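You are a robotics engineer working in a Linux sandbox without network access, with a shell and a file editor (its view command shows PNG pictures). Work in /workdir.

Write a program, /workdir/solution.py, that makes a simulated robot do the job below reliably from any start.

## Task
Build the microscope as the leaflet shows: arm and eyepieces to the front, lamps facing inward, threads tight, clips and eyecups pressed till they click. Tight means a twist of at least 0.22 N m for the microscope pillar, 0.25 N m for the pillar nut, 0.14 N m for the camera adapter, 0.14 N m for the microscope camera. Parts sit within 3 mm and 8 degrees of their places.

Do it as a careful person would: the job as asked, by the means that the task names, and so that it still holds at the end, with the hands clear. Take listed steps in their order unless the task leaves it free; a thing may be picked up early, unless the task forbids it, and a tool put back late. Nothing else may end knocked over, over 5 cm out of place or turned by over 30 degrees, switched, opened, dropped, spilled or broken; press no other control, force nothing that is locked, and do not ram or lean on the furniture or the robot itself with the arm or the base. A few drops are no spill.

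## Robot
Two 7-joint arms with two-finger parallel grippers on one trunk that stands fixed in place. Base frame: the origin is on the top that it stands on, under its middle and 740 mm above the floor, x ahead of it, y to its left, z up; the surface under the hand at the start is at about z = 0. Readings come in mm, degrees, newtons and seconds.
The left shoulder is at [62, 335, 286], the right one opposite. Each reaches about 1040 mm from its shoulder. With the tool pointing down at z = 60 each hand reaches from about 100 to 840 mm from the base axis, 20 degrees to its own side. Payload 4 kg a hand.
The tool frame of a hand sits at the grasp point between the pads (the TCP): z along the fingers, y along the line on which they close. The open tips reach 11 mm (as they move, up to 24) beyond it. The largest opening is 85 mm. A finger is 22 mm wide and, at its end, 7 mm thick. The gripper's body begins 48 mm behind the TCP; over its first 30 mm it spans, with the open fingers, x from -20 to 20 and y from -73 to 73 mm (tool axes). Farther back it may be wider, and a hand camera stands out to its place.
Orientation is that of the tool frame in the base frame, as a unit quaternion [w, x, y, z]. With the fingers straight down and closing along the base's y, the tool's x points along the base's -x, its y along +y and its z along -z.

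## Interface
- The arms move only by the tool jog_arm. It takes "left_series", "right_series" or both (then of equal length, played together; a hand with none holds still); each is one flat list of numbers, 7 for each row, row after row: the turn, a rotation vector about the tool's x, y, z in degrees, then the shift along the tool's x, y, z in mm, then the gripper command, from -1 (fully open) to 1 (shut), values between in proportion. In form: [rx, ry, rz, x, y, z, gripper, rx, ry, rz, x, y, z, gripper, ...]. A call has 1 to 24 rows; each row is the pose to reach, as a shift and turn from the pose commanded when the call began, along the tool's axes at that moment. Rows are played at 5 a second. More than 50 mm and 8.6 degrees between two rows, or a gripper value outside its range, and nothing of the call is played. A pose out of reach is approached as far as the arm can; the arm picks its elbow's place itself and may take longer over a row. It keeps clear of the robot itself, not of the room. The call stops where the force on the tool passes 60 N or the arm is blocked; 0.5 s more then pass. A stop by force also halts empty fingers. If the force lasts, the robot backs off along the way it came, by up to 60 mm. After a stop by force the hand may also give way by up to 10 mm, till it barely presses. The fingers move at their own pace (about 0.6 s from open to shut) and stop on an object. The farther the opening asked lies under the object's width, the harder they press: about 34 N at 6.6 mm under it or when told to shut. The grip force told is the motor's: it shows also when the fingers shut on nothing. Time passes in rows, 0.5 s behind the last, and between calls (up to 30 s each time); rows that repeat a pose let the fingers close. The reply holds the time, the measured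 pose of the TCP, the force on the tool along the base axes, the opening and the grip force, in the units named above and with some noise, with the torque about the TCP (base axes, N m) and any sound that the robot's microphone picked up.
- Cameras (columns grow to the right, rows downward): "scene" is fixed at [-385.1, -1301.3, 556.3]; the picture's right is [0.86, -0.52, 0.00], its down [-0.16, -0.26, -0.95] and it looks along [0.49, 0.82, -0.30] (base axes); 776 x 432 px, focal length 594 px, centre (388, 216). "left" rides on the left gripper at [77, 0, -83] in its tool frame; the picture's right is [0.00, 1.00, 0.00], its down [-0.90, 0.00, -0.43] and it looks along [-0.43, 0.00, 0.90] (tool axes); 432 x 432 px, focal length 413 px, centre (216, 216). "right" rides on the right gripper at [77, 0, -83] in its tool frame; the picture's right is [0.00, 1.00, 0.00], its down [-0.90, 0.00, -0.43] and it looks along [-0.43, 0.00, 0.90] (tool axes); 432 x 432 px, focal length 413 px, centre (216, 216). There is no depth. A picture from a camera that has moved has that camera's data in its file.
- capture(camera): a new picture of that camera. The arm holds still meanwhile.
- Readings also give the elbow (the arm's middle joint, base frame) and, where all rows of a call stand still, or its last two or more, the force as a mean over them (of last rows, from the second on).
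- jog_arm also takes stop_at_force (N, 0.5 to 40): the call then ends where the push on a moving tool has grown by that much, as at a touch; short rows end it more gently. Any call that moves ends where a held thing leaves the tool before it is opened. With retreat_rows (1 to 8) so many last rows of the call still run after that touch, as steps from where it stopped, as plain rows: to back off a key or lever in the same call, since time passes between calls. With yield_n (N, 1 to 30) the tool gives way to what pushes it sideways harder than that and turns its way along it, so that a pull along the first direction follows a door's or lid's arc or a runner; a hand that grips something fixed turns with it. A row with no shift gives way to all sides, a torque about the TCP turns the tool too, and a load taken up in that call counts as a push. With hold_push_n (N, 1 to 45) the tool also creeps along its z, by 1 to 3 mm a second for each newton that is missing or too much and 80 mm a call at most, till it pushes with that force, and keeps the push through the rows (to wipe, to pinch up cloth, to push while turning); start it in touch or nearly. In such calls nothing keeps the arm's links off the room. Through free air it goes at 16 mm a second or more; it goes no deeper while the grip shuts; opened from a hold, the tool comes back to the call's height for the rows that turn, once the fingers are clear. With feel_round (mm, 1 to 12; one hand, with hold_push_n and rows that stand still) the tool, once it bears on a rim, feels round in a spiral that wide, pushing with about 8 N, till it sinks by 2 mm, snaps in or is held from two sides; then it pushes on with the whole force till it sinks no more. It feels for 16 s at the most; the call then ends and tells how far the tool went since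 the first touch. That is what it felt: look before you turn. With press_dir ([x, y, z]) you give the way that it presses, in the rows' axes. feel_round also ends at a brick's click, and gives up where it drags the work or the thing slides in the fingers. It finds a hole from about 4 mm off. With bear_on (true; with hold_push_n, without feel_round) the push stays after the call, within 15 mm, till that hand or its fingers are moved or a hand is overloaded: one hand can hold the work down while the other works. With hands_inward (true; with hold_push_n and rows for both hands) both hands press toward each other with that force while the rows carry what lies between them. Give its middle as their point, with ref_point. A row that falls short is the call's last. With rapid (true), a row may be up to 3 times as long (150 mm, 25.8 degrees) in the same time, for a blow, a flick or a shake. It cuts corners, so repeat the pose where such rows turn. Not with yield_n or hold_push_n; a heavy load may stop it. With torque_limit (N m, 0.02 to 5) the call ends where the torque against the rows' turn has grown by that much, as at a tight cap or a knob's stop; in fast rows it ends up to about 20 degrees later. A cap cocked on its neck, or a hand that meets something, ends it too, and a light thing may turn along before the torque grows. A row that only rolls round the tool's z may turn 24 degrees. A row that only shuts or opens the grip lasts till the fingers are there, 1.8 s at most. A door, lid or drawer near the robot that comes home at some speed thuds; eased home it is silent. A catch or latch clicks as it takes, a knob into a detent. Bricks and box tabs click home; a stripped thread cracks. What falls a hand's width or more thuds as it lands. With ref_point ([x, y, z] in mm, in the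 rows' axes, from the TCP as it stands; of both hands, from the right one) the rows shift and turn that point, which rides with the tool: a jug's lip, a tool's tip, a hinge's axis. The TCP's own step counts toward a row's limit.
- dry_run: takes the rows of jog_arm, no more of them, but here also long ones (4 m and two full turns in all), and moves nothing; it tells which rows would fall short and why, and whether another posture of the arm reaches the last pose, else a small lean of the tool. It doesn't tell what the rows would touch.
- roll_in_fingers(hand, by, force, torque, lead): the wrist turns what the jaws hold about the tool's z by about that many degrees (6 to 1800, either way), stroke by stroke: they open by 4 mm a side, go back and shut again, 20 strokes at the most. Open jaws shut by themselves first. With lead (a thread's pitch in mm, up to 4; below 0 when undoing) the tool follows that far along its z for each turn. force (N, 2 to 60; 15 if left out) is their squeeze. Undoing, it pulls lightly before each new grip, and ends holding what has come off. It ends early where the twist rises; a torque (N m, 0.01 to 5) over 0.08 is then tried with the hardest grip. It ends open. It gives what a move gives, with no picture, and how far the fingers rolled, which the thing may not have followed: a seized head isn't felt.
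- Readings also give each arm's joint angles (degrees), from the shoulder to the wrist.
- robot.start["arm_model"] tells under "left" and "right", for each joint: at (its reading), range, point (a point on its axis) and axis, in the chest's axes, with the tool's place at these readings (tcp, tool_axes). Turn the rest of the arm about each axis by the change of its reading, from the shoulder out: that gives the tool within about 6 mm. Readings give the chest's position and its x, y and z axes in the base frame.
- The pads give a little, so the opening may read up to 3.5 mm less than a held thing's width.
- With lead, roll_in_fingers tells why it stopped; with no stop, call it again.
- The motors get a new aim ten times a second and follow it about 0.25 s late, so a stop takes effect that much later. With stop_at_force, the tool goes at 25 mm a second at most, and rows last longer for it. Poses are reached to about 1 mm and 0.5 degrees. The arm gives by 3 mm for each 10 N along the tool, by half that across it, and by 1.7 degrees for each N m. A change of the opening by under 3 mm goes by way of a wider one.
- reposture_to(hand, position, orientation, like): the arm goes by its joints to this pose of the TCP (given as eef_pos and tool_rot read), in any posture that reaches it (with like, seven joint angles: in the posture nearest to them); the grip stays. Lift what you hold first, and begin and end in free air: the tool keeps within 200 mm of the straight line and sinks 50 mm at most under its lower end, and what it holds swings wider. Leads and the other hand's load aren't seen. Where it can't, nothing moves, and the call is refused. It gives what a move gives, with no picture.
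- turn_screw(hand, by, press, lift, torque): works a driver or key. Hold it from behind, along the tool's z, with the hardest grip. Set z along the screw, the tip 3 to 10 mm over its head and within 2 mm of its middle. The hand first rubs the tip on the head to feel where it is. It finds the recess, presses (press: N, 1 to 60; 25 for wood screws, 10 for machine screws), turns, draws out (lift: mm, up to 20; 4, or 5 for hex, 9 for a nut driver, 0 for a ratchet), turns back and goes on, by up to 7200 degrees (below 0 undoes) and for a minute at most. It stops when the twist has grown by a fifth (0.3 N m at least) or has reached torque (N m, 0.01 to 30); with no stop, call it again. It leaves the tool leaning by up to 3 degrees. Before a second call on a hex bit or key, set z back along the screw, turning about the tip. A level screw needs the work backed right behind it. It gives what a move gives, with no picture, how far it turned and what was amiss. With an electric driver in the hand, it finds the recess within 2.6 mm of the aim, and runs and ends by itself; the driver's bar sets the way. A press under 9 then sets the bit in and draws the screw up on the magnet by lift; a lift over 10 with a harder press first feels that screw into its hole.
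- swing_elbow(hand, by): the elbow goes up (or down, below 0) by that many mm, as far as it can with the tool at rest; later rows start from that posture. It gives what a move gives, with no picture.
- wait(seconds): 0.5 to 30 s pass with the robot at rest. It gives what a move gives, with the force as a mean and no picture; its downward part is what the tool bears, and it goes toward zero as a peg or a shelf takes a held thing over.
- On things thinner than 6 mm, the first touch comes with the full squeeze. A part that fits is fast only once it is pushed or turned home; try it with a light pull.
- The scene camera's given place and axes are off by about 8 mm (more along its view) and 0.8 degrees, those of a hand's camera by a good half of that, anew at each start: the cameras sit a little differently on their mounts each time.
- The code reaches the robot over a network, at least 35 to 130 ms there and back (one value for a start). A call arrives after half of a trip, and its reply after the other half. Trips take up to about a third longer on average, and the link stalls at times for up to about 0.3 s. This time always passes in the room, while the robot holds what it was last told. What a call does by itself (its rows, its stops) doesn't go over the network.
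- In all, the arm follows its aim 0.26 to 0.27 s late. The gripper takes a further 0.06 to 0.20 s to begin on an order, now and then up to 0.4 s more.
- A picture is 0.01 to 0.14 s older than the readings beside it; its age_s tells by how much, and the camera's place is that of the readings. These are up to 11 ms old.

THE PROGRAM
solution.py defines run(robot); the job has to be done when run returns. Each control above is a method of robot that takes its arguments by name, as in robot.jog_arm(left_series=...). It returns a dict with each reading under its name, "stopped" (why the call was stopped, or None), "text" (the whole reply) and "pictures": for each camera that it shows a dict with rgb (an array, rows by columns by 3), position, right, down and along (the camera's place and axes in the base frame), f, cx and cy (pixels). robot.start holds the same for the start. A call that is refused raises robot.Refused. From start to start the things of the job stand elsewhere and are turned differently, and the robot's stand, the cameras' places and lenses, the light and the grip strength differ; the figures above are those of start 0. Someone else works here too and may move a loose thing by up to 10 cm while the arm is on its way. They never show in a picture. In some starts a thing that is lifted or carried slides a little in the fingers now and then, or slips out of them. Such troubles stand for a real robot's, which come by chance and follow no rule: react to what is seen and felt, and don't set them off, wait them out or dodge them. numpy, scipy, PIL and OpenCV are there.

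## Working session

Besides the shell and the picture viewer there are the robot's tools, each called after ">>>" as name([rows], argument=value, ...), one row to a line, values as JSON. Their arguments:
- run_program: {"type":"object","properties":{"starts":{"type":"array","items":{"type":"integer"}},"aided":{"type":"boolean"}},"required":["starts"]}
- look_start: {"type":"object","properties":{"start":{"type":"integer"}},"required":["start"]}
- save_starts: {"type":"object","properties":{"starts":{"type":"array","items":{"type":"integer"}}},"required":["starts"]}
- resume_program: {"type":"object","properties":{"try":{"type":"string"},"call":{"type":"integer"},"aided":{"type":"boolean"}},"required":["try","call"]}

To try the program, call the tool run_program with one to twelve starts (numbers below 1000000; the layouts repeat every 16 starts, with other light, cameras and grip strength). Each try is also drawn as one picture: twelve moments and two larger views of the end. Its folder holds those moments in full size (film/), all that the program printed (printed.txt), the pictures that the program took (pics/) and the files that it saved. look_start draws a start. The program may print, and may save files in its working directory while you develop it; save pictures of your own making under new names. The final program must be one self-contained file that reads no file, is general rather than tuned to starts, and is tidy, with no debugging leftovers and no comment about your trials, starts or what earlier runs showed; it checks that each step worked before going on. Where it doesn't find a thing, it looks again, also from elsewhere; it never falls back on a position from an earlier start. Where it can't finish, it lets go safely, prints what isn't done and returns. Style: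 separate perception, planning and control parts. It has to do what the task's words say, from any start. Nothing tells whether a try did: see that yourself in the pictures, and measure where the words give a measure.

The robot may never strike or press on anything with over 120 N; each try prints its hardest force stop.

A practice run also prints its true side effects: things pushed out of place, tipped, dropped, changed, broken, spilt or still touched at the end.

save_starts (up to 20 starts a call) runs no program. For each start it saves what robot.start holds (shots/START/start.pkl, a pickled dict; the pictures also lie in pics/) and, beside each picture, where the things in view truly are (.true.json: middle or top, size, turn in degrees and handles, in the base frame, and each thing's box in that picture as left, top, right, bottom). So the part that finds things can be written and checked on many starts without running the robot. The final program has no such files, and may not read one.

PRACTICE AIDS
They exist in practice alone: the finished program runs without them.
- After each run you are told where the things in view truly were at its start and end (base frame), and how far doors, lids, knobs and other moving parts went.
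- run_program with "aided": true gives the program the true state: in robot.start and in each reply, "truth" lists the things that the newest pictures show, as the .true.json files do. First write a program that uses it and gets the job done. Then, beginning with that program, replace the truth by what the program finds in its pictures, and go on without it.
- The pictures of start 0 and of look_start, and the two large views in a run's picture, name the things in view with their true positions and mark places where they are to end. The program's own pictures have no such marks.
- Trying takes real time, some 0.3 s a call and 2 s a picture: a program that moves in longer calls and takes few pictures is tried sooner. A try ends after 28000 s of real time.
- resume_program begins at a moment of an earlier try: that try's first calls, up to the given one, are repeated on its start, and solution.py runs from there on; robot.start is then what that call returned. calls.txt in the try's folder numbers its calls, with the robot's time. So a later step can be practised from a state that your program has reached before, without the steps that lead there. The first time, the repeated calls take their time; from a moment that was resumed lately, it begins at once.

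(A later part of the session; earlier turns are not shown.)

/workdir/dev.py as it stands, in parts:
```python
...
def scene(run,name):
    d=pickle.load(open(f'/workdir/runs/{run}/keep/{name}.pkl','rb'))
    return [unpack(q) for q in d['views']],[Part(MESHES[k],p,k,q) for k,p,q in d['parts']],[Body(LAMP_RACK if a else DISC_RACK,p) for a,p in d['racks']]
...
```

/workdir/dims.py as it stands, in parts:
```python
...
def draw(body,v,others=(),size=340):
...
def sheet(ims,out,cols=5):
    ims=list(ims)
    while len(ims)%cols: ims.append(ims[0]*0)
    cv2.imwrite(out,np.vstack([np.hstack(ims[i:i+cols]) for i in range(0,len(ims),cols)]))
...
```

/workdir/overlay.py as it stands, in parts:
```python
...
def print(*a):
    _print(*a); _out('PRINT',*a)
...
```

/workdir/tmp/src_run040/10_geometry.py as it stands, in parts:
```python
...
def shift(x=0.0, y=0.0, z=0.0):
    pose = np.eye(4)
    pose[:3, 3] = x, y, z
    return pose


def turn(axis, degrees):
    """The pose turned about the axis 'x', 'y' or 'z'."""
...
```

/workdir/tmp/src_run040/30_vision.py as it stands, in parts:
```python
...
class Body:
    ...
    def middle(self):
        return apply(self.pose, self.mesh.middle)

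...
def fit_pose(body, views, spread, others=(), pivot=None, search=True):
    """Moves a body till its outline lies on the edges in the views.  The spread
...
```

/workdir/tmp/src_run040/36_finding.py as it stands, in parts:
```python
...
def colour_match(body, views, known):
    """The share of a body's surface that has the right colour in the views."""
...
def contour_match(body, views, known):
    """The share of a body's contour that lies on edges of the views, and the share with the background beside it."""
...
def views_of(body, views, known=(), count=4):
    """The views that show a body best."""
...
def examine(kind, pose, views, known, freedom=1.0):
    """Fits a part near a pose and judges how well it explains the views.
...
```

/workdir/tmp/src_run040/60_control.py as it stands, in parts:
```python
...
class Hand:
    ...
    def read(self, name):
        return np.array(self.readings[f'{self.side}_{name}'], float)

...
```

```bash
cd /workdir; cat src/36_finding.py | sed -n 150,643p
```

```text
    def bare(self, radius):
        """Places with nothing but the desk within a radius."""
        return self.PLACES[self.gaps[self.cells(self.PLACES)] > radius]

    def best_for(self, outline, wish, keep_off, count):
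        """Places for a thing, well apart and away from some points, with costs for being cramped or far from a wish."""
        places, chosen = self.PLACES, []
        gaps = self.gaps[self.cells(places[:, None] + outline)].min(1)
        costs = (2 * ramp(gaps, 55, 12) + 2 * ramp(places[:, 0], 470, 600) + ramp(places[:, 0], 200, 90)
                 + np.linalg.norm(places - wish[:2], axis=1) / 400)
        costs[gaps < 12] = np.inf
        for point in keep_off:
            costs[np.linalg.norm(places - point[:2], axis=1) < np.linalg.norm(outline, axis=1).max() + 110] = np.inf
        while len(chosen) < count and costs.min() < np.inf:
            chosen.append((places[costs.argmin()], costs.min()))
            costs[np.linalg.norm(places - chosen[-1][0], axis=1) < 70] = np.inf
        return chosen


def morphed(mask, operation, radius):
    brush = cv2.getStructuringElement(cv2.MORPH_ELLIPSE, (2 * radius + 1,) * 2)
    return cv2.morphologyEx(mask.astype(np.uint8), operation, brush) > 0


class Volume(Grid):
    """What some views show at each point of a grid over the desk: the mean likeness to each material,
    and in the last plane whether any of them sees through that point to the desk or to a known thing."""

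    LAYER, LAYERS = 5.0, 50

    def __init__(self, views, low, high, known):
        super().__init__(low, high)
        self.planes = np.zeros((self.LAYERS, WOOD + 1, *self.shape), np.uint8)
        clears = [view.background(known)[0] for view in views]
        images = [np.dstack([view.likeness[..., :WOOD], np.full_like(clear, 255), clear]) for view, clear in zip(views, clears)]
        for layer, planes in enumerate(self.planes):
            total, clear = np.zeros((*self.shape, WOOD + 1), np.uint16), planes[-1]
            for window, values in self.slices(views, images, known, layer * self.LAYER):
                total[window] += values[..., :-1]
                clear[window] = np.maximum(clear[window], values[..., -1])
            planes[:WOOD] = (total[..., :-1] * (255 / np.maximum(total[..., -1:], 330, dtype=np.float32))).transpose(2, 0, 1)

    def mean_over(self, points, channel=-1):
        """For each place of the grid, the mean of a plane at points that lie so far from it."""
        cells = np.rint(points / [self.CELL, self.CELL, self.LAYER]).astype(int)
        rows, columns = self.shape
        total = np.zeros(self.shape, np.uint16)
        for u, v, layer in cells:
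            if abs(u) < columns and abs(v) < rows and layer < self.LAYERS:
                total[max(-v, 0):rows - max(v, 0), max(-u, 0):columns - max(u, 0)] += \
                    self.planes[layer, channel, max(v, 0):rows - max(-v, 0), max(u, 0):columns - max(-u, 0)]
        return total * np.float32(1 / 255 / len(points))

    def candidates(self, kind, rest, allowed, count=15):
        """The likeliest poses on the allowed cells, with their scores, of a part that lies as in the given pose."""
        patches, shell, core = probes(MESHES[kind], rest)
        strictness = np.clip(120 / (np.ptp(shell[:, 2]) + 5), 1, 6)     # a tall part hides what is round it
        period = SYMMETRY[kind] if rest[2, 2] ** 2 > 0.999 else 360
        yaws = np.linspace(0, period, int(np.radians(period) * np.abs(shell[:, :2]).max() / 7) + 1, endpoint=False)
        best, best_yaw = np.zeros((2, 2, *self.shape), np.float32)
        for yaw in yaws:
            turned, half = turn('z', yaw), int(yaw // 180)
            score = self.mean_over(apply(turned, shell)) ** strictness * (1 - 0.8 * self.mean_over(apply(turned, core)))
            for material, points in patches:
                score *= self.mean_over(apply(turned, points), material) ** (1 / len(patches))
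            best_yaw[half, score > best[half]] = yaw
            best[half] = np.maximum(best[half], score * allowed)
        found = []
        while len(found) < count and best.max() > 0.03:
            half, v, u = peak = np.unravel_index(best.argmax(), best.shape)
            found.append((best[peak], shift(*self.low + self.CELL * np.array([u, v])) @ turn('z', best_yaw[peak]) @ rest))
            cv2.circle(best[half], (int(u), int(v)), 5, 0, -1)
        return found


def probes(mesh, pose):
    """Patches of points on the top of a solid with their materials, points in the air round it, and points in it."""
    points, faces = mesh.scatter(2000)
    points, normals = apply(pose, points), mesh.normals[faces] @ pose[:3, :3].T
    materials, plan = mesh.materials[faces], cKDTree(points[:, :2])
    cover = np.array([points[close, 2].max() for close in plan.query_ball_point(points[:, :2], 2)])
    order = np.argsort(-points[:, 2])
    highest = order[np.unique(np.floor(points[order, :2] / 2), axis=0, return_index=True)[1]]
    top = np.isin(np.arange(len(points)), highest) & (normals[:, 2] > -0.1) & (cover < points[:, 2] + 4)
    upper = points[:, 2] > points[top, 2].max() - 25
    patches = [(material, points[top & (materials == material) & (upper == high)])
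               for material in set(materials) for high in (True, False)]
    patches = [(material, thinned(patch, 30)) for material, patch in patches if len(patch) > 0.08 * top.sum()]
    free = np.all([plan.query((points + distance * normals)[:, :2])[0] > 3.5 for distance in (5.5, 25)], axis=0)
    shell = points + 5.5 * normals
    return patches, thinned(shell[free & (shell[:, 2] > points[:, 2].min())], 70), thinned(points[top] - 2 * UP, 30)


def thinned(items, count):
    return items[np.random.default_rng(0).permutation(len(items))[:count]]


def pixel_index(pixels):
    return tuple(np.rint(pixels).astype(int).T[::-1])


def near(bodies, body, distance=200):
    """The other bodies within a distance of one."""
    return [other for other in bodies if other is not body
            and np.linalg.norm(other.middle[:2] - body.middle[:2]) < distance + other.mesh.radius]


def colour_match(body, views, known):
    """The share of a body's surface that has the right colour in the views."""
    points, faces = body.mesh.scatter(400)
    points, normals = apply(body.pose, points), body.mesh.normals[faces] @ body.pose[:3, :3].T
    right, total = 0.0, 1e-6
    for view in views:
        pixels, _ = view.project(points)
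        weights = (unit(view.eye - points) * normals).sum(1) * view.inside(pixels)
        shown = np.flatnonzero(weights > 0.2)
        shown = shown[~view.hidden(points[shown], [body, *near(known, body), *view.own_parts])]
        materials = body.mesh.materials[faces[shown]]
        likeness = view.likeness[pixel_index(pixels[shown])] / 255
        match = likeness[np.arange(len(shown)), materials]
        mirrored = np.where(materials == CHROME, likeness[:, WOOD] * (normals[shown, 2] < 0.6), 0)
        right += weights[shown] @ np.maximum(match, mirrored)
        total += weights[shown].sum()
    return right / total


def contour_match(body, views, known):
    """The share of a body's contour that lies on edges of the views, and the share with the background beside it."""
    sums = np.full(3, 1e-6)
    for view in views:
        outline = Outline(body, view, near(known, body), 3)
        if len(outline.index):
            beside = outline.pixels + 3.5 * outline.normals
            behind = view.eye + view.rays(beside) * (outline.depths + 2 * body.mesh.radius)[:, None]
            weights = outline.weights * outline.rim * ~view.hidden(behind, [body, *view.own_parts])
            fitness = outline.nearest(np.zeros(len(weights)), 1.2)[1]
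            sums += weights.sum(), weights @ fitness, weights @ view.background(known)[0][pixel_index(beside)] / 255
    return sums[1:] / max(sums[0], 40)


def views_of(body, views, known=(), count=4):
    """The views that show a body best."""
    points, others = body.cloud, near(known, body)
    top = np.vstack([np.r_[body.middle[:2], points[:, 2].max()], thinned(points[points[:, 2] > points[:, 2].max() - 2], 10)])

    def shows(view):
        pixel, depth = view.project(body.middle)
        if depth < 60 or not view.inside(pixel, 8):
            return False
        hidden = view.hidden(top, view.own_parts + others)
        return not hidden[0] or hidden.mean() < 0.65

    def distance(view):
        pixel, depth = view.project(body.middle)
        return depth * (1 + (np.abs(pixel - view.centre).max() / view.centre[0]) ** 4)

    return sorted(filter(shows, views), key=distance)[:count]


def examine(kind, pose, views, known, freedom=1.0):
    """Fits a part near a pose and judges how well it explains the views.
    The freedom tells how far its height and its lean may still be off."""
    part = Part(MESHES[kind], pose, kind)
    views, others = views_of(part, views, known), near(known, part)
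    turning = 250 / part.mesh.radius if SYMMETRY[kind] or 5 < part.lean < 175 else 0
    freedom *= not part.plumb
    if kind == 'lamp' and part.lean < 10:
        others.append(Body(SOCKET, level_pose(pose)))
    for _ in range(2 if views else 0):
        fit = fit_pose(part, views, [2.5, 2.5, 1.5 * freedom, 2.5 * freedom, 2.5 * freedom, turning], others)
        moved, part.pose = gap(part.pose, fit.pose), fit.pose
        edged, free = contour_match(part, views, known)
        part.quality = np.sqrt(fit.support * edged * free * colour_match(part, views, known))
        part.quality *= 1 - min(3 * sunk_share(part, others), 0.6)
        if part.quality < 0.2 or (moved[0] < 3 and moved[1] < turning + 1):
            break
    part.pose = shift(z=max(-part.cloud[:, 2].min(), 0)) @ despun(kind, part.pose)
    return part


def polished(part, views, known):
    """The part fitted on, free to lean on other things, for as long as that explains the views better."""
    best = part
    for _ in range(4):
        part = examine(part.kind, part.pose @ turn('x', 0.6 * part.plumb), views, known, freedom=2.5)
        if part.quality > best.quality + (0.08 if best.plumb else 0.01):
            best = part
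        elif part.quality < best.quality + 0.01:
            break
    return best


def propped(part, views, known):
    """The polished part, or the same leaning on a thing beside it, if that explains the views better."""
    best = polished(part, views, known)
    for _ in range(2):
        if best.quality > Desk.SURE or not any(touch(best, other, 12) for other in near(known, best, best.mesh.radius + 12)):
            break
        tilts = (turn('z', yaw) @ turn('y', 30) @ turn('z', -yaw) for yaw in range(0, 360, 60))
        tilted = [Body(best.mesh, shift(*best.middle) @ tilt @ shift(*-best.middle) @ best.pose) for tilt in tilts]
        poses = [shift(z=best.cloud[:, 2].min() - body.cloud[:, 2].min()) @ body.pose for body in tilted]
        rival = max((examine(best.kind, pose, views, known, freedom=2.5) for pose in poses), key=lambda part: part.quality)
        if rival.quality < best.quality + 0.06:
            break
        best = polished(rival, views, known)
    return best


def touch(body, other, play):
    return cKDTree(other.cloud).query(body.cloud, distance_upper_bound=play)[0].min() < play


def grounded(part, views, known):
    """The pose of a part as it can rest: flat on the desk if nothing is near it, or else let down on what is under it."""
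    points = part.cloud
    below = np.vstack([[[0, 0, -99]], *(other.cloud for other in near(known, part, part.mesh.radius))])
    if cKDTree(below).query(points)[0].min() > 6:
        rest = part.mesh.toppled(-part.pose[2, :3])
        tilt = Rotation.align_vectors([UP], [part.pose[:3, :3] @ rest[2, :3]])[0].as_matrix()
        flat = Body(part.mesh, make_pose(tilt @ part.pose[:3, :3], rest[:3, 3]))
        starts = [shift(*(part.middle - flat.middle)[:2] + offset) @ flat.pose for offset in [(0, 0), *ring(3, 4)]]
        flat = max((examine(part.kind, pose, views, known, freedom=0.15) for pose in starts), key=lambda part: part.quality)
        if flat.quality > 0.7 * part.quality:
            return flat.pose
    columns = cKDTree(below[:, :2]).query_ball_point(points[:, :2], 2.5)
    gaps = [z - below[column, 2][below[column, 2] < z + 3].max(initial=0) for z, column in zip(points[:, 2], columns)]
    return shift(z=-np.clip(min(gaps), 0, 5)) @ part.pose


def sunk_share(part, others):
    """The share of a part that would be in the desk or in other things."""
    points = thinned(part.cloud, 300)
    sunk = points[:, 2] < -2.5
    for other in near(others, part, part.mesh.radius):
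        sunk |= other.mesh.depths(apply(inverse(other.pose), points)) > 2.5
    return sunk.mean()


def overlap(part, other):
    """Whether two parts claim much of the same room."""
    small, large = sorted((part.cloud, other.cloud), key=len)
    return (cKDTree(large).query(small, distance_upper_bound=3)[0] < 3).mean() > 0.4


class Relief:
    """The heights of the things round a place, up to a ceiling, and the edges in some views that none of them
    explains.  It serves to find a part that has fallen on to things of its own colour."""

    CELL, SIZE = 2.0, 400
    TILTS = np.array([turn('z', yaw) @ turn('y', lean) @ turn('z', -yaw)
                      for lean in (0, 9, 18, 27) for yaw in range(0, 360 if lean else 1, 45)])

    def __init__(self, views, known, centre, reach, ceiling):
        self.views, self.known, self.low = views, known, centre[:2] - self.CELL * self.SIZE / 2
        points = np.vstack([body.cloud for body in known])
        points = points[points[:, 2] < ceiling]
        heights = np.zeros((self.SIZE, self.SIZE), np.float32)
        np.maximum.at(heights, self.cells(points), points[:, 2])
        self.heights = cv2.erode(cv2.dilate(heights, np.ones((3, 3))), np.ones((4, 4)))
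        places = centre[:2] + np.mgrid[-reach:reach:4, -reach:reach:4].reshape(2, -1).T
        places = np.c_[places, self.heights[self.cells(places)]]
        self.places = places[places[:, 2] > 15]
        self.unexplained = [self.unexplained_edges(view) for view in views]

    def cells(self, points):
        return tuple(np.moveaxis(np.clip((points[..., :2] - self.low) / self.CELL, 0, self.SIZE - 1).astype(int), -1, 0))

    def unexplained_edges(self, view):
        steepness = sum(np.square(slope).sum(2) for slope in np.gradient(view.smooth, axis=(0, 1)))
        plain = np.ones(steepness.shape, np.uint8)
        for body in self.known + view.own_parts:
            flat = body.mesh in (MESHES[kind] for kind in ('base', 'disc', 'arm', 'zoom', 'head'))
            pixels = Outline(body, view, most=2000).pixels if flat else view.project(body.cloud)[0]
            for u, v in pixels[view.inside(pixels, -12)]:
                cv2.circle(plain, (round(u), round(v)), 12 if body in view.own_parts else 4, 0, -1)
        return np.sqrt(blur(plain * steepness / (steepness + 200), 2.5))

    def strangeness(self, points):
        """How near points are to unexplained edges, in all the views."""
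        pixels = [np.clip(view.project(points)[0], 0, view.size - 1) for view in self.views]
        return np.mean([image[pixel_index(shown)].T for image, shown in zip(self.unexplained, pixels)], axis=0)

    def draped(self, mesh, rest, places):
        """The poses in which a part sinks lowest at some places, if it may tilt from the way it lies on a plane."""
        poses = self.TILTS @ make_pose(rest[:3, :3], np.zeros(3)) @ shift(*-mesh.mass_centre)
        points = places[:, None, None] + [apply(pose, thinned(mesh.cloud, 120)) for pose in poses]
        lifts = (self.heights[self.cells(points)] - points[..., 2]).max(2)
        best = (lifts + 3 * np.sqrt(1 - self.TILTS[:, 2, 2])).argmin(1)
        return [shift(*place + lift[index] * UP) @ poses[index] for place, lift, index in zip(places, lifts, best)]

    def guesses(self, kind, count):
        """The poses of a fallen part that best account for the unexplained edges."""
        mesh, poses = MESHES[kind], []
        marks = thinned(mesh.edge_samples[0], 60)
        for rest, yaw in itertools.product(resting_poses(kind), range(0, 360, 10)):
            if not yaw or SYMMETRY[kind] or rest[2, 2] ** 2 < 0.999:
                points = self.places[:, None] + apply(turn('z', yaw) @ rest, marks[:20])
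                rough = np.maximum(self.strangeness(points), self.strangeness(points + 10 * UP)).mean(1)
                poses += self.draped(mesh, turn('z', yaw) @ rest, self.places[np.argsort(-rough)[:40]])
        scores = self.strangeness(np.array([apply(pose, marks) for pose in poses])).mean(1)
        return [poses[index] for index in np.argsort(-scores)[:count]]

    def merit(self, part):
        """How well a part explains the views, and edges in them that nothing else does."""
        points = np.vstack([part.middle, *(Outline(part, view, self.known).points for view in self.views)])
        return part.quality * self.strangeness(points).mean()

    def find(self, kind):
        """A part of a kind that lies here, or None."""
        parts = sorted((examine(kind, pose, self.views, self.known) for pose in self.guesses(kind, 40)), key=self.merit)
        best = max((propped(part, self.views, self.known) for part in parts[-5:]), key=self.merit)
        log('relief', kind, best.middle, best.lean, best.quality, self.merit(best), keep=(best, *self.views))  #DEV
        return best if self.merit(best) > 0.21 and best.quality > Desk.POSSIBLE else None


def find_racks(parts, views):
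    """The racks, found from the parts that stand in them."""
    lamps, discs, clips = ([part.pose for part in parts if part.kind == kind and part.lean < 8 and part.pose[2, 3] > least]
                           for kind, least in (('lamp', 1.5), ('disc', 8), ('clip', 5)))
    guesses = [[Body(LAMP_RACK, level_pose(lamp) @ shift(y=-y)) for lamp in lamps for y in SOCKETS],
               [Body(DISC_RACK, shift(*disc[:2, 3]) @ turn('z', heading(clip[:2, 3] - disc[:2, 3]) - heading(post)))
                for disc in discs for clip in clips for post in POSTS
                if abs(np.linalg.norm(clip[:2, 3] - disc[:2, 3]) - np.hypot(*post)) < 5]]
    racks = []
    for bodies in filter(None, guesses):
        fits = [fit_pose(body, views_of(body, views), [1, 1, 0, 0, 0, 1.5], near(parts, body), body.pose) for body in bodies]
        racks.append(Body(bodies[0].mesh, max(fits, key=lambda fit: fit.support).pose))
    return racks


class Desk:
    """What is known of the desk: the parts, loose or built, the things that stay, and the clutter."""

    LOW, HIGH = np.array([-60, -1050]), np.array([760, 500])
    SURE, LIKELY, POSSIBLE = 0.58, 0.48, 0.36       # how well a part must explain the views

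    def __init__(self, shoulders):
        self.fixtures = [Body(MAST, np.eye(4)), *(Body(PEDESTAL, shift(*shoulder[:2])) for shoulder in shoulders)]
        self.racks, self.parts, self.built = [], [], {}
        self.held, self.farthest, self.last_places = None, 590.0, {}
        self.lost, self.mistakes, self.doubted, self.base_in_doubt = [], [], [], False
        self.clutter = self.least_clutter = self.bumps = np.zeros((0, 3))
        self.covered = np.zeros((0, 2))

    def things(self, without=()):
        return [body for body in self.fixtures + self.racks + self.parts if body not in (*without, self.held)]

    def loose(self):
        return [part for part in self.parts if part not in self.built.values() and part is not self.held]

    def missing(self):
        wanted = Counter(['base', *(step.kind for step in STEPS)])
        return wanted - Counter(part.kind for part in self.parts)

    def take_stock(self, views):
        """Finds the parts, their racks and the clutter in views of the whole desk."""
        for least, tries in ((self.SURE, 8), (self.LIKELY, 30)):
            self.search(views, self.LOW, self.HIGH, least, tries)
        self.racks += [rack for rack in find_racks(self.loose(), views) if all(rack.mesh is not old.mesh for old in self.racks)]
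        for part in self.loose():
            places = self.rack_places(part.kind)
            if places and min(gap(part.pose, place)[0] for place in places) > 6:
                self.parts.remove(part)
        self.search(views, self.LOW, self.HIGH, self.POSSIBLE, 50, fallen=True)
        self.farthest = max([self.farthest, *(part.middle[0] for part in self.parts if part.quality > self.LIKELY)])
        clutter = Clutter(views, self.LOW, self.HIGH, self.things())
        self.clutter, self.least_clutter = clutter.points(), clutter.points(self.parts)
        self.covered = clutter.places(clutter.covered)

    def search_near(self, views, place, reach, hints=()):
        """Looks for the missing parts round a place, also where they were believed to be."""
        low, high = np.maximum(place[:2] - reach, self.LOW), np.minimum(place[:2] + reach, self.HIGH)
        if not hints:
            self.search(views, low, high, self.SURE + 0.05, 6)
        least = self.LIKELY if len(views) < 2 else self.POSSIBLE - 0.1 * any(map(self.shows_poorly, hints))
        self.search(views, low, high, least, 30, fallen=True, hints=hints)

    def search_on_top(self, views, place, reach, ceiling):
        """Looks for the missing parts on what is built round a place, up to a height."""
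        relief = Relief(views, self.things(), place, reach, ceiling)
        for kind in self.missing() if len(views) > 1 else ():
            part = relief.find(kind)
            if part and not any(overlap(part, other) for other in self.loose() + self.mistakes):
                self.parts.append(part)

    def search(self, views, low, high, least, tries, fallen=False, hints=()):
        """Adds the missing parts that show between two corners of the desk."""
        missing, known = self.missing(), self.things()
        if not missing:
            return
        volume, pool = Volume(views, low, high, known), []
        for kind, count in missing.items():
            found, good = [], []
            for pose in [hint.pose for hint in hints if hint.kind == kind] + self.rack_places(kind) \
                    + self.guesses(volume, kind, fallen)[:tries]:
                found.append(examine(kind, pose, views, known))
                if found[-1].quality > 0.62 and not any(overlap(found[-1], part) for part in good):
                    good.append(found[-1])
                if len(good) == count and not fallen:
                    break
            found.sort(key=lambda part: -part.quality)
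            pool += [propped(part, views, known) if fallen and rank < 4 * count and part.quality > 0.15 else part
                     for rank, part in enumerate(found)]
        for part in sorted(pool, key=lambda part: -part.plausibility):
            rivals = self.loose() + [other for other in [*self.built.values(), *self.mistakes] if other.kind == part.kind]
            if (part.quality > least + 0.12 * (part.kind == 'clip') and self.missing()[part.kind]
                    and not any(overlap(part, other) for other in near(rivals, part, 100))):
                self.parts.append(part)
                if part.kind == 'base':
                    self.built['base'] = part
                elif hints and not part.plumb:
                    part.pose = grounded(part, views, known)

    def racks_of(self, kind):
        return [rack for rack in self.racks if rack.mesh is {'lamp': LAMP_RACK, 'clip': DISC_RACK}.get(kind)]

    def rack_places(self, kind):
        """The poses that a part may have in its rack."""
        places = [shift(y=y) for y in SOCKETS] if kind == 'lamp' else \
            [shift(*post) @ turn('z', yaw) for post in POSTS for yaw in range(0, 360, 20)]
        return [rack.pose @ place @ usual_pose(kind) for rack in self.racks_of(kind) for place in places]

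    def guesses(self, volume, kind, fallen):
        """Poses at which a part may be, the likeliest first."""
        base, racks = [self.built['base']] if 'base' in self.built else [], self.racks_of(kind)
        on_base = volume.footprints(base)
        free = ~volume.footprints([part for part in self.things() if isinstance(part, Part) and part not in base
                                   and part.cloud[:, 2].min() < 60 and part.kind != 'disc'] + self.fixtures[1:])
        options = [] if racks else [(usual_pose(kind), free & ~on_base, 1)]
        if fallen:
            regions = (0, ~on_base, 1), (20, on_base, 1), (0, volume.footprints(racks, 45) & ~on_base, 3)
            options += [(shift(z=z) @ pose, free & cells, weight) for pose in resting_poses(kind)
                        for z, cells, weight in regions if cells.any()]
        found = []
        for rest, allowed, weight in options:
            for score, pose in volume.candidates(kind, rest, allowed, 15 if fallen else 30):
                centre = apply(pose, MESHES[kind].mass_centre)
                raised = any(over(rack, centre) for rack in self.racks) and not np.allclose(rest, usual_pose(kind))
                found.append((score * weight, shift(z=3 if raised else 0) @ pose))
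        return [pose for _, pose in sorted(found, key=lambda entry: -entry[0])]

    def review(self, views, wanted=None):
        """Checks the loose parts that the views show well, and forgets those that aren't there any more."""
        for part in self.loose():
            known = self.things([part])
            showing = [view for view in views_of(part, views, known) if part is wanted or shows_well(view, part, known)]
            if showing:
                seen = examine(part.kind, part.pose, showing, known, freedom=0.4)
                strict, lenient = (0.33, 0.2) if part is wanted else (0.2, 0.0)
                if seen.quality < (lenient if self.shows_poorly(part) else strict):
                    self.doubted.append(part.middle)
                    self.forget(part)
                elif part is wanted or gap(seen.pose, part.pose)[0] > 3 and seen.quality > self.LIKELY:
                    part.pose, part.quality = seen.pose, seen.quality

    def shows_poorly(self, part):
        """Whether a part was doubted before at the place where it has now been found again."""
        return any(np.linalg.norm(part.middle - place) < 10 for place in self.doubted)

    def forget(self, part):
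        self.parts.remove(part)
        self.lost.append(part.middle)
        self.last_places[part.kind] = part.middle

    def move_built(self, name, pose):
        """Notes a new pose of a built part, and of all that is built on it."""
        change = pose @ inverse(self.built[name].pose)
        moved = {name}
        for step in STEPS:
            if step.onto in moved and step.name in self.built:
                moved.add(step.name)
        for other in moved:
            self.built[other].pose = change @ self.built[other].pose

    def spare_room(self, without=()):
        """The bare parts of the desk.  The dark and cramped corners beside tall clutter don't count."""
        return SpareRoom(self.LOW, self.HIGH, self.things(without), self.covered, self.clutter[self.clutter[:, 2] > 100])

    def back_wall(self):
        """Points that bound the room behind the parts, which the cameras don't look at."""
        x = max([self.farthest, *(part.middle[0] for part in self.parts)]) + 75
        return np.mgrid[0:1, -1100:800:30, 0:720:30].reshape(3, -1).T + [x, 0, 0]


def over(body, point):
    local = apply(inverse(body.pose), point)
    return (local[:2] > body.mesh.low[:2]).all() and (local[:2] < body.mesh.high[:2]).all()


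def shows_well(view, body, known):
    """Whether a view shows most of a body, and from above."""
    points = thinned(body.cloud, 60)
    shown = view.inside(view.project(points)[0], 6) & ~view.hidden(points, view.own_parts + near(known, body))
    return shown.mean() > 0.8 and angle_between(view.eye - body.middle, UP) < 48
```

```bash
cd /workdir; cat src/20_models.py; cat dev.py
```

```text
# ======================================================================
# Models of the parts and of the hand
# ======================================================================

DARK, WHITE, CHROME, BLUE, RED, BRASS, GREY, WOOD = range(8)
SHINY = CHROME, BRASS
TINTS = np.array([[45, 45, 48], [205, 203, 200], [160, 160, 160], [25, 70, 170],
                  [185, 25, 22], [170, 130, 30], [80, 82, 90], [150, 108, 68]], float)


def tube_mesh(inner, outer, height, material):
    return Mesh([lathe([(inner, 0, material), (outer, 0), (outer, height), (inner, height), (inner, 0)])])


def lamp_sockets():
    profile = [(None, 20, DARK), (0, 20), (0, 42), (4.9, 42), (4.9, 22), (None, 22)]
    return [slab(23, 23, 1.5, profile, shift(-20, 72 * side)) for side in (-1, 1)]


def base_mesh():
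    solids = [slab(210, 180, 16, [(None, 0, WHITE), (2.6, 0), (0, 2.6), (0, 15), (1.5, 18.5), (5, 20), (None, 20)]),
              lathe([(4.7, 20, CHROME), (4.7, 33.8), (4, 34.5), (0, 34.5)], shift(75), 20),
              lathe([(34.7, 20, WHITE), (34.7, 22.6), (29.5, 22.6, GREY), (29.5, 20.5), (0, 20.5)], shift(-20), 48)]
    boss = [(7, 20, CHROME), (7, 27.7), (2.9, 27.7), (2.9, 20), (0, 20)]
    return Mesh([*solids, *lamp_sockets(), *(lathe(boss, shift(26, 22 * side), 20) for side in (-1, 1))])


def clip_mesh():
    return Mesh([lathe([(0, 0, CHROME), (2.4, 0), (2.4, 7.3), (6, 7.3), (6, 18), (5, 19), (0, 19)], sides=20),
                 block((-42, -4), (-3.8, 3.8), (8.5, 9.3), CHROME)])


def lamp_mesh():
    neck = [(0, 0, 44.5), (0, 0, 65.7), (5, 0, 77), (16.5, 0, 79)]
    shade = [(0, 0, DARK), (9, 0), (9, 15), (5, 21), (0, 21)]
    return Mesh([block((-6, 6), (-6, 6), (0, 22), DARK), block((-8, 8), (-8, 8), (22, 44.5), DARK, 1.2),
                 *(rod(a, b, 3.9, CHROME) for a, b in zip(neck, neck[1:])),
                 lathe(shade, shift(30, 0, 65.4) @ turn('y', -43), 24)])


def arm_mesh():
    knob = [(0, 26.3, DARK), (17, 26.3), (17, 43.8), (14, 46.8), (0, 46.8)]
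    return Mesh([block((-28, 28), (-25, 25), (0, 60), WHITE, 6),
                 lathe([(11.5, 60.05, WHITE), (11.49, 60.1, GREY), (0, 60.1)]),
                 lathe([(0, -0.1, GREY), (11.49, -0.1, WHITE), (11.5, -0.05)]),
                 block((-40, -28), (-15, 15), (15.5, 55.5), DARK),
                 block((-66, -28), (-19.6, 19.6), (0, 15.3), WHITE),
                 lathe([(26.5, 0, WHITE), (35, 0), (35, 15.4), (26.5, 15.4), (26.5, 0)], shift(-95), 48),
                 *(lathe(knob, shift(-11, 0, 35.5) @ turn('x', angle)) for angle in (-90, 90))])


def tube_mouth(side):
    """The mouth of one of the head's two eyepiece tubes."""
    return shift(-49, 31 * side, 69.7) @ turn('y', -45)


def head_mesh():
    tube = [(15.5, -50, WHITE), (15.5, -24, DARK), (15.5, 0), (12.1, 0), (12.1, -24), (0, -24)]
    return Mesh([lathe([(0, 0, DARK), (20, 0), (20, 11)]),
                 block((-28, 28), (-47, 47), (11, 51), WHITE, 6, 4),
                 lathe([(16, 51, DARK), (16, 65), (10.8, 65), (10.8, 51.5, GREY), (0, 51.5)], shift(9)),
                 *(lathe(tube, tube_mouth(side)) for side in (-1, 1))])


MESHES = {
    'base': base_mesh(),
    'disc': Mesh([lathe([(0, 0, DARK), (29, 0), (29, 8), (0, 8)], sides=48)]),
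    'clip': clip_mesh(),
    'lamp': lamp_mesh(),
    'pillar': Mesh([lathe([(0, 0, CHROME), (20.3, 0), (20.3, 12), (18, 16), (11, 16), (11, 199), (5, 199),
                           (5, 210.3), (4.3, 211), (0, 211)])]),
    'sleeve': tube_mesh(11.5, 17, 104, GREY),
    'arm': arm_mesh(),
    'collar': tube_mesh(12, 19, 20, BLUE),
    'nut': Mesh([lathe([(0, 12, DARK), (5, 12), (5, 0), (19.7, 0), (19.7, 15.6), (15.3, 20, GREY), (0, 20)])]),
    'zoom': Mesh([lathe([(0, 0, DARK), (22.7, 0), (22.7, 18.5, WHITE), (26, 18.5), (26, 48), (29, 48), (29, 56, DARK),
                         (29.5, 56), (29.5, 76), (29, 76, WHITE), (29, 100), (21, 100), (21, 90), (0, 90)], sides=48)]),
    'head': head_mesh(),
    'relay': Mesh([lathe([(0, 0, BRASS), (10, 0), (10, 26), (7.3, 26, GREY), (0, 26)])]),
    'adapter': Mesh([lathe([(0, 9, DARK), (16.5, 9), (16.5, 0, CHROME), (20, 0), (20, 19), (17, 23), (17, 38),
                            (11.7, 38, DARK), (11.7, 44), (9, 44), (9, 41), (0, 41)])]),
    'camera': Mesh([lathe([(12.3, 8, DARK), (12.3, 0), (16.7, 0), (16.7, 8)]),
                    slab(48, 48, 5, [(None, 8, RED), (0, 8), (0, 44.2), (0.8, 45), (4, 45, GREY), (None, 45)])]),
    'eyepiece': Mesh([lathe([(0, 0, CHROME), (11.2, 0), (11.2, 24.5, DARK), (15, 24.5), (15, 46.6), (12.7, 46.6),
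                             (12.7, 52), (9.2, 52, GREY), (0, 52)])]),
    'eyecup': Mesh([lathe([(13, 0, DARK), (16.8, 0), (16.8, 9), (18.5, 17), (17.4, 17), (10.2, 7), (10.2, 5.6),
                           (13, 5.6), (13, 0)])]),
}

# The base's rounded rim shows no sharp edges, so its exact place is taken from its sockets.
LANDMARKS = MESHES | {'base': Mesh(lamp_sockets())}

# Things that stay where they are.  A rack's frame lies under the first thing that it holds.
SOCKETS, POSTS = (0, 70), ((20, -68), (20, -110))
SOCKET_SOLID = (26, 26, 1, [(0, 3, WOOD), (0, 24), (6.3, 24), (6.3, 3), (None, 3)])
SOCKET = Mesh([slab(*SOCKET_SOLID)])
LAMP_RACK = Mesh([block((-20, 64), (-22.5, 92.5), (0, 3), WOOD, 3), *(slab(*SOCKET_SOLID, shift(y=y)) for y in SOCKETS)])
DISC_RACK = Mesh([block((-32, 32), (-123, 33), (0, 3), WOOD, 3), lathe([(20, 3, WOOD), (20, 12), (0, 12)]),
                  *(lathe([(7.5, 3, WOOD), (7.5, 13.6), (2.8, 13.6), (2.8, 6), (0, 6)], shift(*post), 16) for post in POSTS)])
PEDESTAL = Mesh([lathe([(47, 0, WHITE), (47, 290), (35, 330), (0, 340)], sides=20)])
MAST = Mesh([lathe([(38, 0, GREY), (38, 90), (0, 90)], sides=16), rod((0, 0, 60), (-260, 0, 620), 24, GREY)])


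def fingertip_reach(width):
    """How far the fingertips stand out beyond the TCP."""
    return np.interp(width, [0, 15, 42, 65, 85], [23.9, 24.3, 22.3, 17.9, 10.9])


def finger_boxes(width):
    """The bounds (x, y, z) of the links of both fingers in the tool frame."""
    tip, inner = fingertip_reach(width), width / 2
    links = [(11, inner, inner + 7, tip - 38, tip), (7.5, inner + 7, inner + 14, tip - 45, tip - 7),
             (14, inner, inner + 32, tip - 58, tip - 38), (20, inner / 2, 50 + 0.28 * width, -50, tip - 50)]
    return [((-half, half), sorted((side * near, side * far)), (back, front))
            for half, near, far, back, front in links for side in (-1, 1)]


def hand_boxes(width):
    """The fingers, the gripper's body and the cameras on it."""
    spread = 62 + 0.14 * width
    return np.array(finger_boxes(width) + [
        ((-20, 20), (-spread, spread), (-95, -46)), ((-57, 97), (-23, 23), (-140, -76)),
        ((-38, 38), (-42, 42), (-140, -88)), ((-45, 90), (-46, 46), (-190, -140))])


@dataclass(frozen=True)
class Grip:
    """Where the fingers take a part: across a width, between a floor and a top, in the part's axes or in
    axes turned from them.  Beyond the shoulder's radius their corners may dip under the floor.
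    Where the part lies on its side, there is some room under the middle of the grip."""
    width: float
    floor: float
    top: float
    azimuths: tuple = (0,)
    centre: float = 0.0
    shoulder: float = 22.0
    turned: tuple = ('x', 0)
    room: float = 0.0
    tilts: tuple = (0, 15, -15, 25, -25, 35, -35, 45, -45, 55, -55, 70, -70, 90, -90)

    @property
    def thin(self):
        """Whether the fingers' opening doesn't tell if the part is between them."""
        return self.width < 4


ALL_ROUND, SQUARE, LENGTHWISE, CROSSWISE = tuple(range(0, 360, 15)), (0, 90, 180, 270), (90, 270), (0, 180)
FLIPPED = ('x', 180)


def by_the_ends(length):
    return Grip(length, -5, 10, LENGTHWISE, length / 2, turned=('y', -90), tilts=(0,))


# The first grip is the one to fit a part with; the others serve where it has fallen over or is hemmed in.
GRIPS = {
    'disc': (Grip(58, 3.4, 8), Grip(58, 1.4, 8), Grip(58, -6.6, 0, turned=FLIPPED)),
    'clip': (Grip(12, 10.3, 18, ALL_ROUND, shoulder=4.2), Grip(12, -17.5, -7.3, CROSSWISE, shoulder=6, turned=FLIPPED),
             Grip(12, -4, 6, CROSSWISE, 13, turned=('y', -90)),
             Grip(7.6, 6.3, 11, CROSSWISE, -20), Grip(7.6, -11.5, -6.8, CROSSWISE, -20, turned=FLIPPED),
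             *(Grip(0.8, floor, 42, LENGTHWISE, 8.9, turned=('y', -90), room=4.1) for floor in (10, 20, 30))),
    'lamp': (Grip(16, 24.5, 44.5, SQUARE, shoulder=12), Grip(16, 33, 44.5, SQUARE, shoulder=12),
             Grip(11.5, -21, 0, SQUARE, shoulder=9, turned=FLIPPED, room=2),
             Grip(29.4, 50, 64, LENGTHWISE, -42, turned=('y', 47), room=-6.7, tilts=(70, -70, 90, -90))),
    'pillar': (Grip(22, 165, 199), Grip(22, 80, 199), Grip(22, 50, 199, room=3)),
    'sleeve': (Grip(34, 72, 104), Grip(34, 45, 104), Grip(34, 25, 104)),
    'arm': (Grip(68, 37, 55, LENGTHWISE, -6), Grip(50, 30, 60, CROSSWISE, 16), Grip(68, 18, 55, LENGTHWISE, -6),
            Grip(50, -30, 0, CROSSWISE, 16, turned=FLIPPED), Grip(39.2, -15, 0, CROSSWISE, -44, turned=FLIPPED),
            Grip(60, -12, 28, LENGTHWISE, -30, turned=('y', 90)), Grip(30, 24, 55, CROSSWISE, -42)),
    'collar': (Grip(38, 3, 20), by_the_ends(20)),
    'nut': (Grip(39.5, 3, 15.6), Grip(39.5, -15.6, 0, turned=FLIPPED), by_the_ends(20)),
    'zoom': (Grip(58, 77, 100), Grip(58, 52, 100), Grip(52, 25, 47, shoulder=30), Grip(52, -47, -18.5, turned=FLIPPED)),
    'head': (Grip(32, 52.7, 65, ALL_ROUND, 9), Grip(56, -44, -15, LENGTHWISE, turned=FLIPPED),
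             Grip(40, -10, 0, ALL_ROUND, turned=FLIPPED), Grip(65, -2, 20, LENGTHWISE, -32.5, turned=('y', 90))),
    'relay': (Grip(20, 15.5, 26), Grip(20, 3, 26), Grip(20, -23, 0, turned=FLIPPED), by_the_ends(26)),
    'adapter': (Grip(34, 24.5, 38), Grip(40, 2, 19), Grip(40, -19, 0, turned=FLIPPED), by_the_ends(44)),
    'camera': (Grip(48, 20, 44), Grip(48, 10, 44), Grip(48, -40, -8, turned=FLIPPED), by_the_ends(45)),
    'eyepiece': (Grip(30, 27, 46.6), Grip(22.4, -23, 0, turned=FLIPPED), by_the_ends(52)),
    'eyecup': (Grip(35, 2.5, 17), Grip(35, -14.5, 0, turned=FLIPPED), by_the_ends(17)),
}
PILLAR_FOOT = Grip(40.6, 2, 12)

# The sides on which a part lies steadily enough to be put down for a while.
BOTTOM, BACK, FLANKS = (0, 0, -1), (1, 0, 0), ((0, 1, 0), (0, -1, 0))
STEADY_SIDES = {kind: (BOTTOM, BACK) for kind in MESHES} | {
    'lamp': FLANKS, 'clip': (BOTTOM, *FLANKS), 'head': (BOTTOM, BACK, *FLANKS), 'arm': (BOTTOM, BACK, *FLANKS)}

WEIGHTS = {kind: 0.5 for kind in MESHES} | {'pillar': 4.1, 'arm': 3.7, 'zoom': 3.7, 'head': 3.4, 'camera': 1.2}

# The turn about its own axis after which a part looks the same; 0 for round parts.
SYMMETRY = {kind: 0 for kind in MESHES} | {'base': 360, 'clip': 360, 'lamp': 360, 'arm': 360, 'head': 360, 'camera': 90}
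SPIN = 15       # degrees between the grasps on a round part


@dataclass(frozen=True)
class Thread:
    """A part rests this high on the start of its thread, and is pushed (N) as it runs down by its turns.
    It needs a twist (N m).  It is tightened stage by stage, each a twist and a push, as far as the fingers can."""
    start: float
    turns: int
    push: float
    needed: float
    stages: tuple

    @property
    def last_push(self):
        """The push for the last stretch before the stages."""
        return max(self.push, 0.55 * self.stages[0][1])

    @property
    def enough(self):
        """A twist that leaves no doubt."""
        return self.needed + 0.02


PILLAR_THREAD = Thread(6.4, 4, 4, 0.22, ((0.25, 0), (0.33, 0)))
NUT_THREAD = Thread(9, 6, 4, 0.25, ((0.29, 0), (0.33, 0)))

# The head sits loosely on the zoom body, so only a push keeps it from turning along.
ADAPTER_THREAD, CAMERA_THREAD = Thread(3, 3, 9, 0.14, ((0.19, 25),)), Thread(2, 3, 9, 0.14, ((0.19, 25),))


@dataclass(frozen=True)
class Step:
    """A step of the leaflet: a part goes in by a depth, to its seat on a part built before.
    It has a lead if the first stretch of that way is a loose fit."""
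    name: str
    kind: str
    onto: str
    seat: np.ndarray
    depth: float
    lead: float = 0.0
    click: bool = False
    thread: Thread = None

    @property
    def mouth(self):
        """The height over its seat at which the part enters the close fit."""
        return self.depth - self.lead

    @property
    def rest(self):
        """The height over its seat at which the part first bears."""
        return self.thread.start if self.thread else 0.0


STEPS = [
    Step('stage disc', 'disc', 'base', shift(-20, 0, 20.5), 2.2),
    *(Step(f'{name} clip', 'clip', 'base', shift(26, 22 * side, 20.4), 7.3, click=True)
      for name, side in (('first', 1), ('second', -1))),
    *(Step(f'{name} lamp', 'lamp', 'base', shift(-20, 72 * side, 20) @ turn('z', -90 * side), 22)
      for name, side in (('first', 1), ('second', -1))),
    Step('pillar', 'pillar', 'base', shift(75, 0, 20), 14.5, thread=PILLAR_THREAD),
    Step('riser sleeve', 'sleeve', 'pillar', shift(z=16), 195, lead=12),
    Step('focus arm', 'arm', 'pillar', shift(z=120), 91, lead=12),
    Step('collar', 'collar', 'pillar', shift(z=180), 31, lead=12),
    Step('pillar nut', 'nut', 'pillar', shift(z=200), 11, thread=NUT_THREAD),
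    Step('zoom body', 'zoom', 'focus arm', shift(-95, 0, 15.4 - 48), 48, lead=18.5),
    Step('viewing head', 'head', 'zoom body', shift(z=89), 11),
    Step('relay lens', 'relay', 'viewing head', shift(9, 0, 51.5), 13.5),
    Step('camera adapter', 'adapter', 'viewing head', shift(9, 0, 57), 8, thread=ADAPTER_THREAD),
    Step('camera', 'camera', 'camera adapter', shift(z=38) @ turn('z', -8), 6, thread=CAMERA_THREAD),
    *(Step(f'{name} eyepiece', 'eyepiece', 'viewing head', tube_mouth(side) @ shift(z=-24.5), 24.5)
      for name, side in (('first', 1), ('second', -1))),
    *(Step(f'{name} eyecup', 'eyecup', f'{name} eyepiece', shift(z=46.6), 5.4, click=True)
      for name in ('first', 'second')),
]
STEP_OF = {step.name: step for step in STEPS}
exec(open('/workdir/lib.py').read())
import json,os
RUNS=sorted([os.path.basename(p) for p in glob.glob('/workdir/runs/02[78]_start*')],key=lambda r:int(r.split('start')[1])%16)
def load_survey(run):
    d=pickle.load(open(f'/workdir/runs/{run}/survey.pkl','rb')); out=[]
    for q in d['views']:
        T=q['told']; v=View(dict(rgb=q['rgb'],position=T[:3,3],right=T[:3,0],down=T[:3,1],along=T[:3,2],f=q["f"],cx=216,cy=216),q["side"])
        v.own_parts=[Body(Mesh([block(*b,DARK) for b in finger_boxes(q['width'])]),q['hand'])]; v.side=q['side']; v.d=q; out.append(v)
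    return out,d['start']
NAMES={'microscope base':'base','stage disc':'disc','stage clip':'clip','side lamp':'lamp','microscope pillar':'pillar','riser sleeve':'sleeve','focus arm':'arm','pillar collar':'collar','pillar nut':'nut','zoom body':'zoom','viewing head':'head','relay lens':'relay','camera adapter':'adapter','microscope camera':'camera','eyepiece':'eyepiece','eyecup':'eyecup'}
def truth(n):
    out=[]
    for f in glob.glob(f'/workdir/shots/{n%16}/pics/*.true.json'):
        T=json.load(open(f)); T=T['things'] if isinstance(T,dict) else T
        for t in T:
            e=(NAMES.get(t['name'],t['name']),tuple(t['centre']))
            if e not in out: out.append(e)
    return out
def calibrated(n):
    r=RUNS[n]; V,s=load_survey(r); f=f'/workdir/tmp/cal_{r}.pkl'
    if not os.path.exists(f): calibrate(V,{'left':np.eye(4),'right':np.eye(4)}); pickle.dump([v.pose for v in V],open(f,'wb'))
    for v,p in zip(V,pickle.load(open(f,'rb'))): v.pose=p
    return V,s
def fixtures(s): return [Body(PEDESTAL,shift(*Linkage(s,k).shoulder[:2])) for k in('left','right')]+[Body(MAST,np.eye(4))]
def ortho(v,c,r=70,z=0,size=260):
    g=np.linspace(r,-r,size); X,Y=np.meshgrid(g,g,indexing='ij')
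    px=v.project(np.stack([X+c[0],Y+c[1],0*X+z],-1))[0].astype(np.float32)
    return (255*(cv2.remap(v.rgb[...,::-1].copy(),px[...,0],px[...,1],cv2.INTER_CUBIC)/255)**.8).astype(np.uint8)
def unpack(q):
    T=q['told']; v=View(dict(rgb=cv2.imdecode(q['jpg'],1),position=T[:3,3],right=T[:3,0],down=T[:3,1],along=T[:3,2],f=q['f'],cx=216,cy=216),q['side']); v.pose=q['pose']
    v.own_parts=[Body(MESHES[k] if k else Mesh([block(*b,DARK) for b in finger_boxes(w)]),p) for k,p,w in q['own']]
    return v
def kept(run,name):
    d=pickle.load(open(glob.glob(f'/workdir/runs/{run}/keep/{name}*.pkl')[0],'rb'))
    return Body(MESHES[d['kind']],d['pose']),[unpack(q) for q in d['views']],{n:Part(MESHES[k],p,k) for n,k,p in d['built']}
def scene(run,name):
    d=pickle.load(open(f'/workdir/runs/{run}/keep/{name}.pkl','rb'))
    return [unpack(q) for q in d['views']],[Part(MESHES[k],p,k,q) for k,p,q in d['parts']],[Body(LAMP_RACK if a else DISC_RACK,p) for a,p in d['racks']]
def log(*a,**k): print(*a)
```

```bash
cd /workdir; sed -n 1,75p src/36_finding.py; cat > tmp/n1.py <<'E'
exec(open('/workdir/dev.py').read())
R='040_start124'; ims=[]
for s in ('s0981','s0993','s1937','s1960','s2436','s2985'):
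    V,P,K=scene(R,s); nut=[p for p in P if p.kind=='nut'][0]; known=[p for p in P if p is not nut]+K
    up=shift(*nut.middle[:2]); dn=shift(*nut.middle[:2],20)@turn('x',180)
    for nm,pose in (('up',up),('dn',dn)):
        e=examine('nut',pose,V,known); vs=views_of(e,V,known)
        print(s,nm,'q %.2f'%e.quality,'lean %.0f'%e.lean,'pl %.2f'%e.plausibility,e.pose[:3,3].round(1),'sup %.2f'%fit_pose(e,vs,[.1]*6,search=False).support,contour_match(e,vs,known),colour_match(e,vs,known))
        ims+=[draw(e,v,pad=15,size=260) for v in (vs*3)[:3]]
sheet(ims,cols=6)
E
OMP_NUM_THREADS=1 timeout 100 python3 tmp/n1.py
```

```text
@dataclass(eq=False)
class Part(Body):
    kind: str
    quality: float = 0.0

    @property
    def lean(self):
        return angle_between(self.pose[:3, 2], UP)

    @property
    def plumb(self):
        """Whether it stands square on what bears it, so that its height and its lean are known."""
        return self.lean < 0.5

    @property
    def plausibility(self):
        """The quality, with a preference for large and for upright parts."""
        return self.quality * self.mesh.radius ** 0.1 * (1 - self.lean / 800)


def usual_pose(kind):
    """How a part stands when it is laid out: in its rack or on the desk."""
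    return {'disc': shift(z=12), 'clip': shift(z=6.3), 'lamp': shift(z=3.3) @ turn('y', 3)}.get(kind, np.eye(4))


def despun(kind, pose):
    """A round part's pose, turned a little about its axis so that the fingers can close level on it as it lies."""
    if SYMMETRY[kind] or abs(pose[2, 2]) > 0.9:
        return pose
    return pose @ turn('z', (heading(pose[2]) + SPIN / 2) % SPIN - SPIN / 2)


@lru_cache(maxsize=None)
def resting_poses(kind):
    """The ways in which a part may lie on a flat surface."""
    mesh, poses = MESHES[kind], []
    sideways = [(1, 0, 0)] if SYMMETRY[kind] < 360 else [(0, 1, 0), (0, -1, 0), (1, 0, 0), (-1, 0, 0)]
    for down in [(0, 0, -1), *sideways, (0, 0, 1)]:
        pose = mesh.toppled(np.array(down, float))
        if all(angle_between(pose[2, :3], known[2, :3]) > 20 for known in poses):
            poses.append(shift(*-apply(pose, mesh.mass_centre)[:2]) @ pose)
    return poses[:{'base': 1, 'sleeve': 2, 'collar': 2, 'lamp': 3}.get(kind)]


class Grid:
    """Square cells between two corners of the desk."""

    CELL = 3.0

    def __init__(self, low, high):
        self.low = np.array(low, float)
        self.shape = tuple(np.ceil((high - self.low)[::-1] / self.CELL).astype(int))

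    def slices(self, views, images, known, z):
        """For each view, the window of the grid that it covers at a height, and what its image holds there
        where no known thing is in the way."""
        for view, image in zip(views, images):
            corners = view.on_plane([[0, 0], [0, 1], [1, 0], [1, 1]] * view.size, z)[:, :2]
            cells = np.clip((corners - self.low) / self.CELL, 0, self.shape[::-1]).astype(int)
            (left, top), (right, bottom) = cells.min(0), cells.max(0)
            if left < right and top < bottom and view.eye[2] > z + 40:
                origin = np.r_[self.low + self.CELL * np.array([left, top]), z]
                lens = np.array([[view.focal, 0, view.centre[0]], [0, view.focal, view.centre[1]], [0, 0, 1]])
                warp = lens @ view.pose[:3, :3].T @ np.c_[self.CELL * np.eye(3)[:, :2], origin - view.eye]
                shown = cv2.copyTo(image, (view.background(known)[1] < z + 4).astype(np.uint8))
                yield np.s_[top:bottom, left:right], cv2.warpPerspective(
                    shown, warp, (int(right - left), int(bottom - top)), flags=cv2.INTER_LINEAR | cv2.WARP_INVERSE_MAP)

    def places(self, mask):
        return self.low + self.CELL * np.argwhere(mask)[:, ::-1]

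    def footprints(self, bodies, margin=0):
        """The cells under some bodies."""
s0981 up q 0.52 lean 0 pl 0.71 [594.  119.6   0. ] sup 0.40 [0.73 0.98] 0.9542364656979234
s0981 dn q 0.69 lean 179 pl 0.73 [593.4 119.5  20.2] sup 0.61 [0.74 0.98] 0.9348037161563804
s0993 up q 0.42 lean 0 pl 0.57 [593.6 119.1   0. ] sup 0.33 [0.62 0.9 ] 0.9662581384154657
s0993 dn q 0.35 lean 178 pl 0.37 [593.5 119.7  20.6] sup 0.39 [0.5  0.91] 0.9494907616876408
s1937 up q 0.62 lean 0 pl 0.84 [135.   70.6   0. ] sup 0.47 [0.85 1.  ] 0.9495835497377106
s1937 dn q 0.81 lean 180 pl 0.85 [135.1  70.   20. ] sup 0.71 [0.87 1.  ] 0.9340068920683818
s1960 up q 0.42 lean 0 pl 0.57 [134.9  70.    0. ] sup 0.32 [0.6  0.96] 0.9767879121293164
s1960 dn q 0.45 lean 178 pl 0.48 [135.2  69.8  20.5] sup 0.38 [0.48 0.96] 0.9452690700984662
s2436 up q 0.61 lean 0 pl 0.83 [136.3  71.8   0. ] sup 0.47 [0.84 1.  ] 0.9454201269783135
s2436 dn q 0.81 lean 180 pl 0.85 [136.4  71.2  20.1] sup 0.71 [0.86 1.  ] 0.9309696685217261
s2985 up q 0.51 lean 0 pl 0.69 [134.1 -19.3   0. ] sup 0.38 [0.72 1.  ] 0.9628007598114233
s2985 dn q 0.62 lean 179 pl 0.66 [134.1 -19.7  20.3] sup 0.47 [0.59 1.  ] 0.9280013998378549
```

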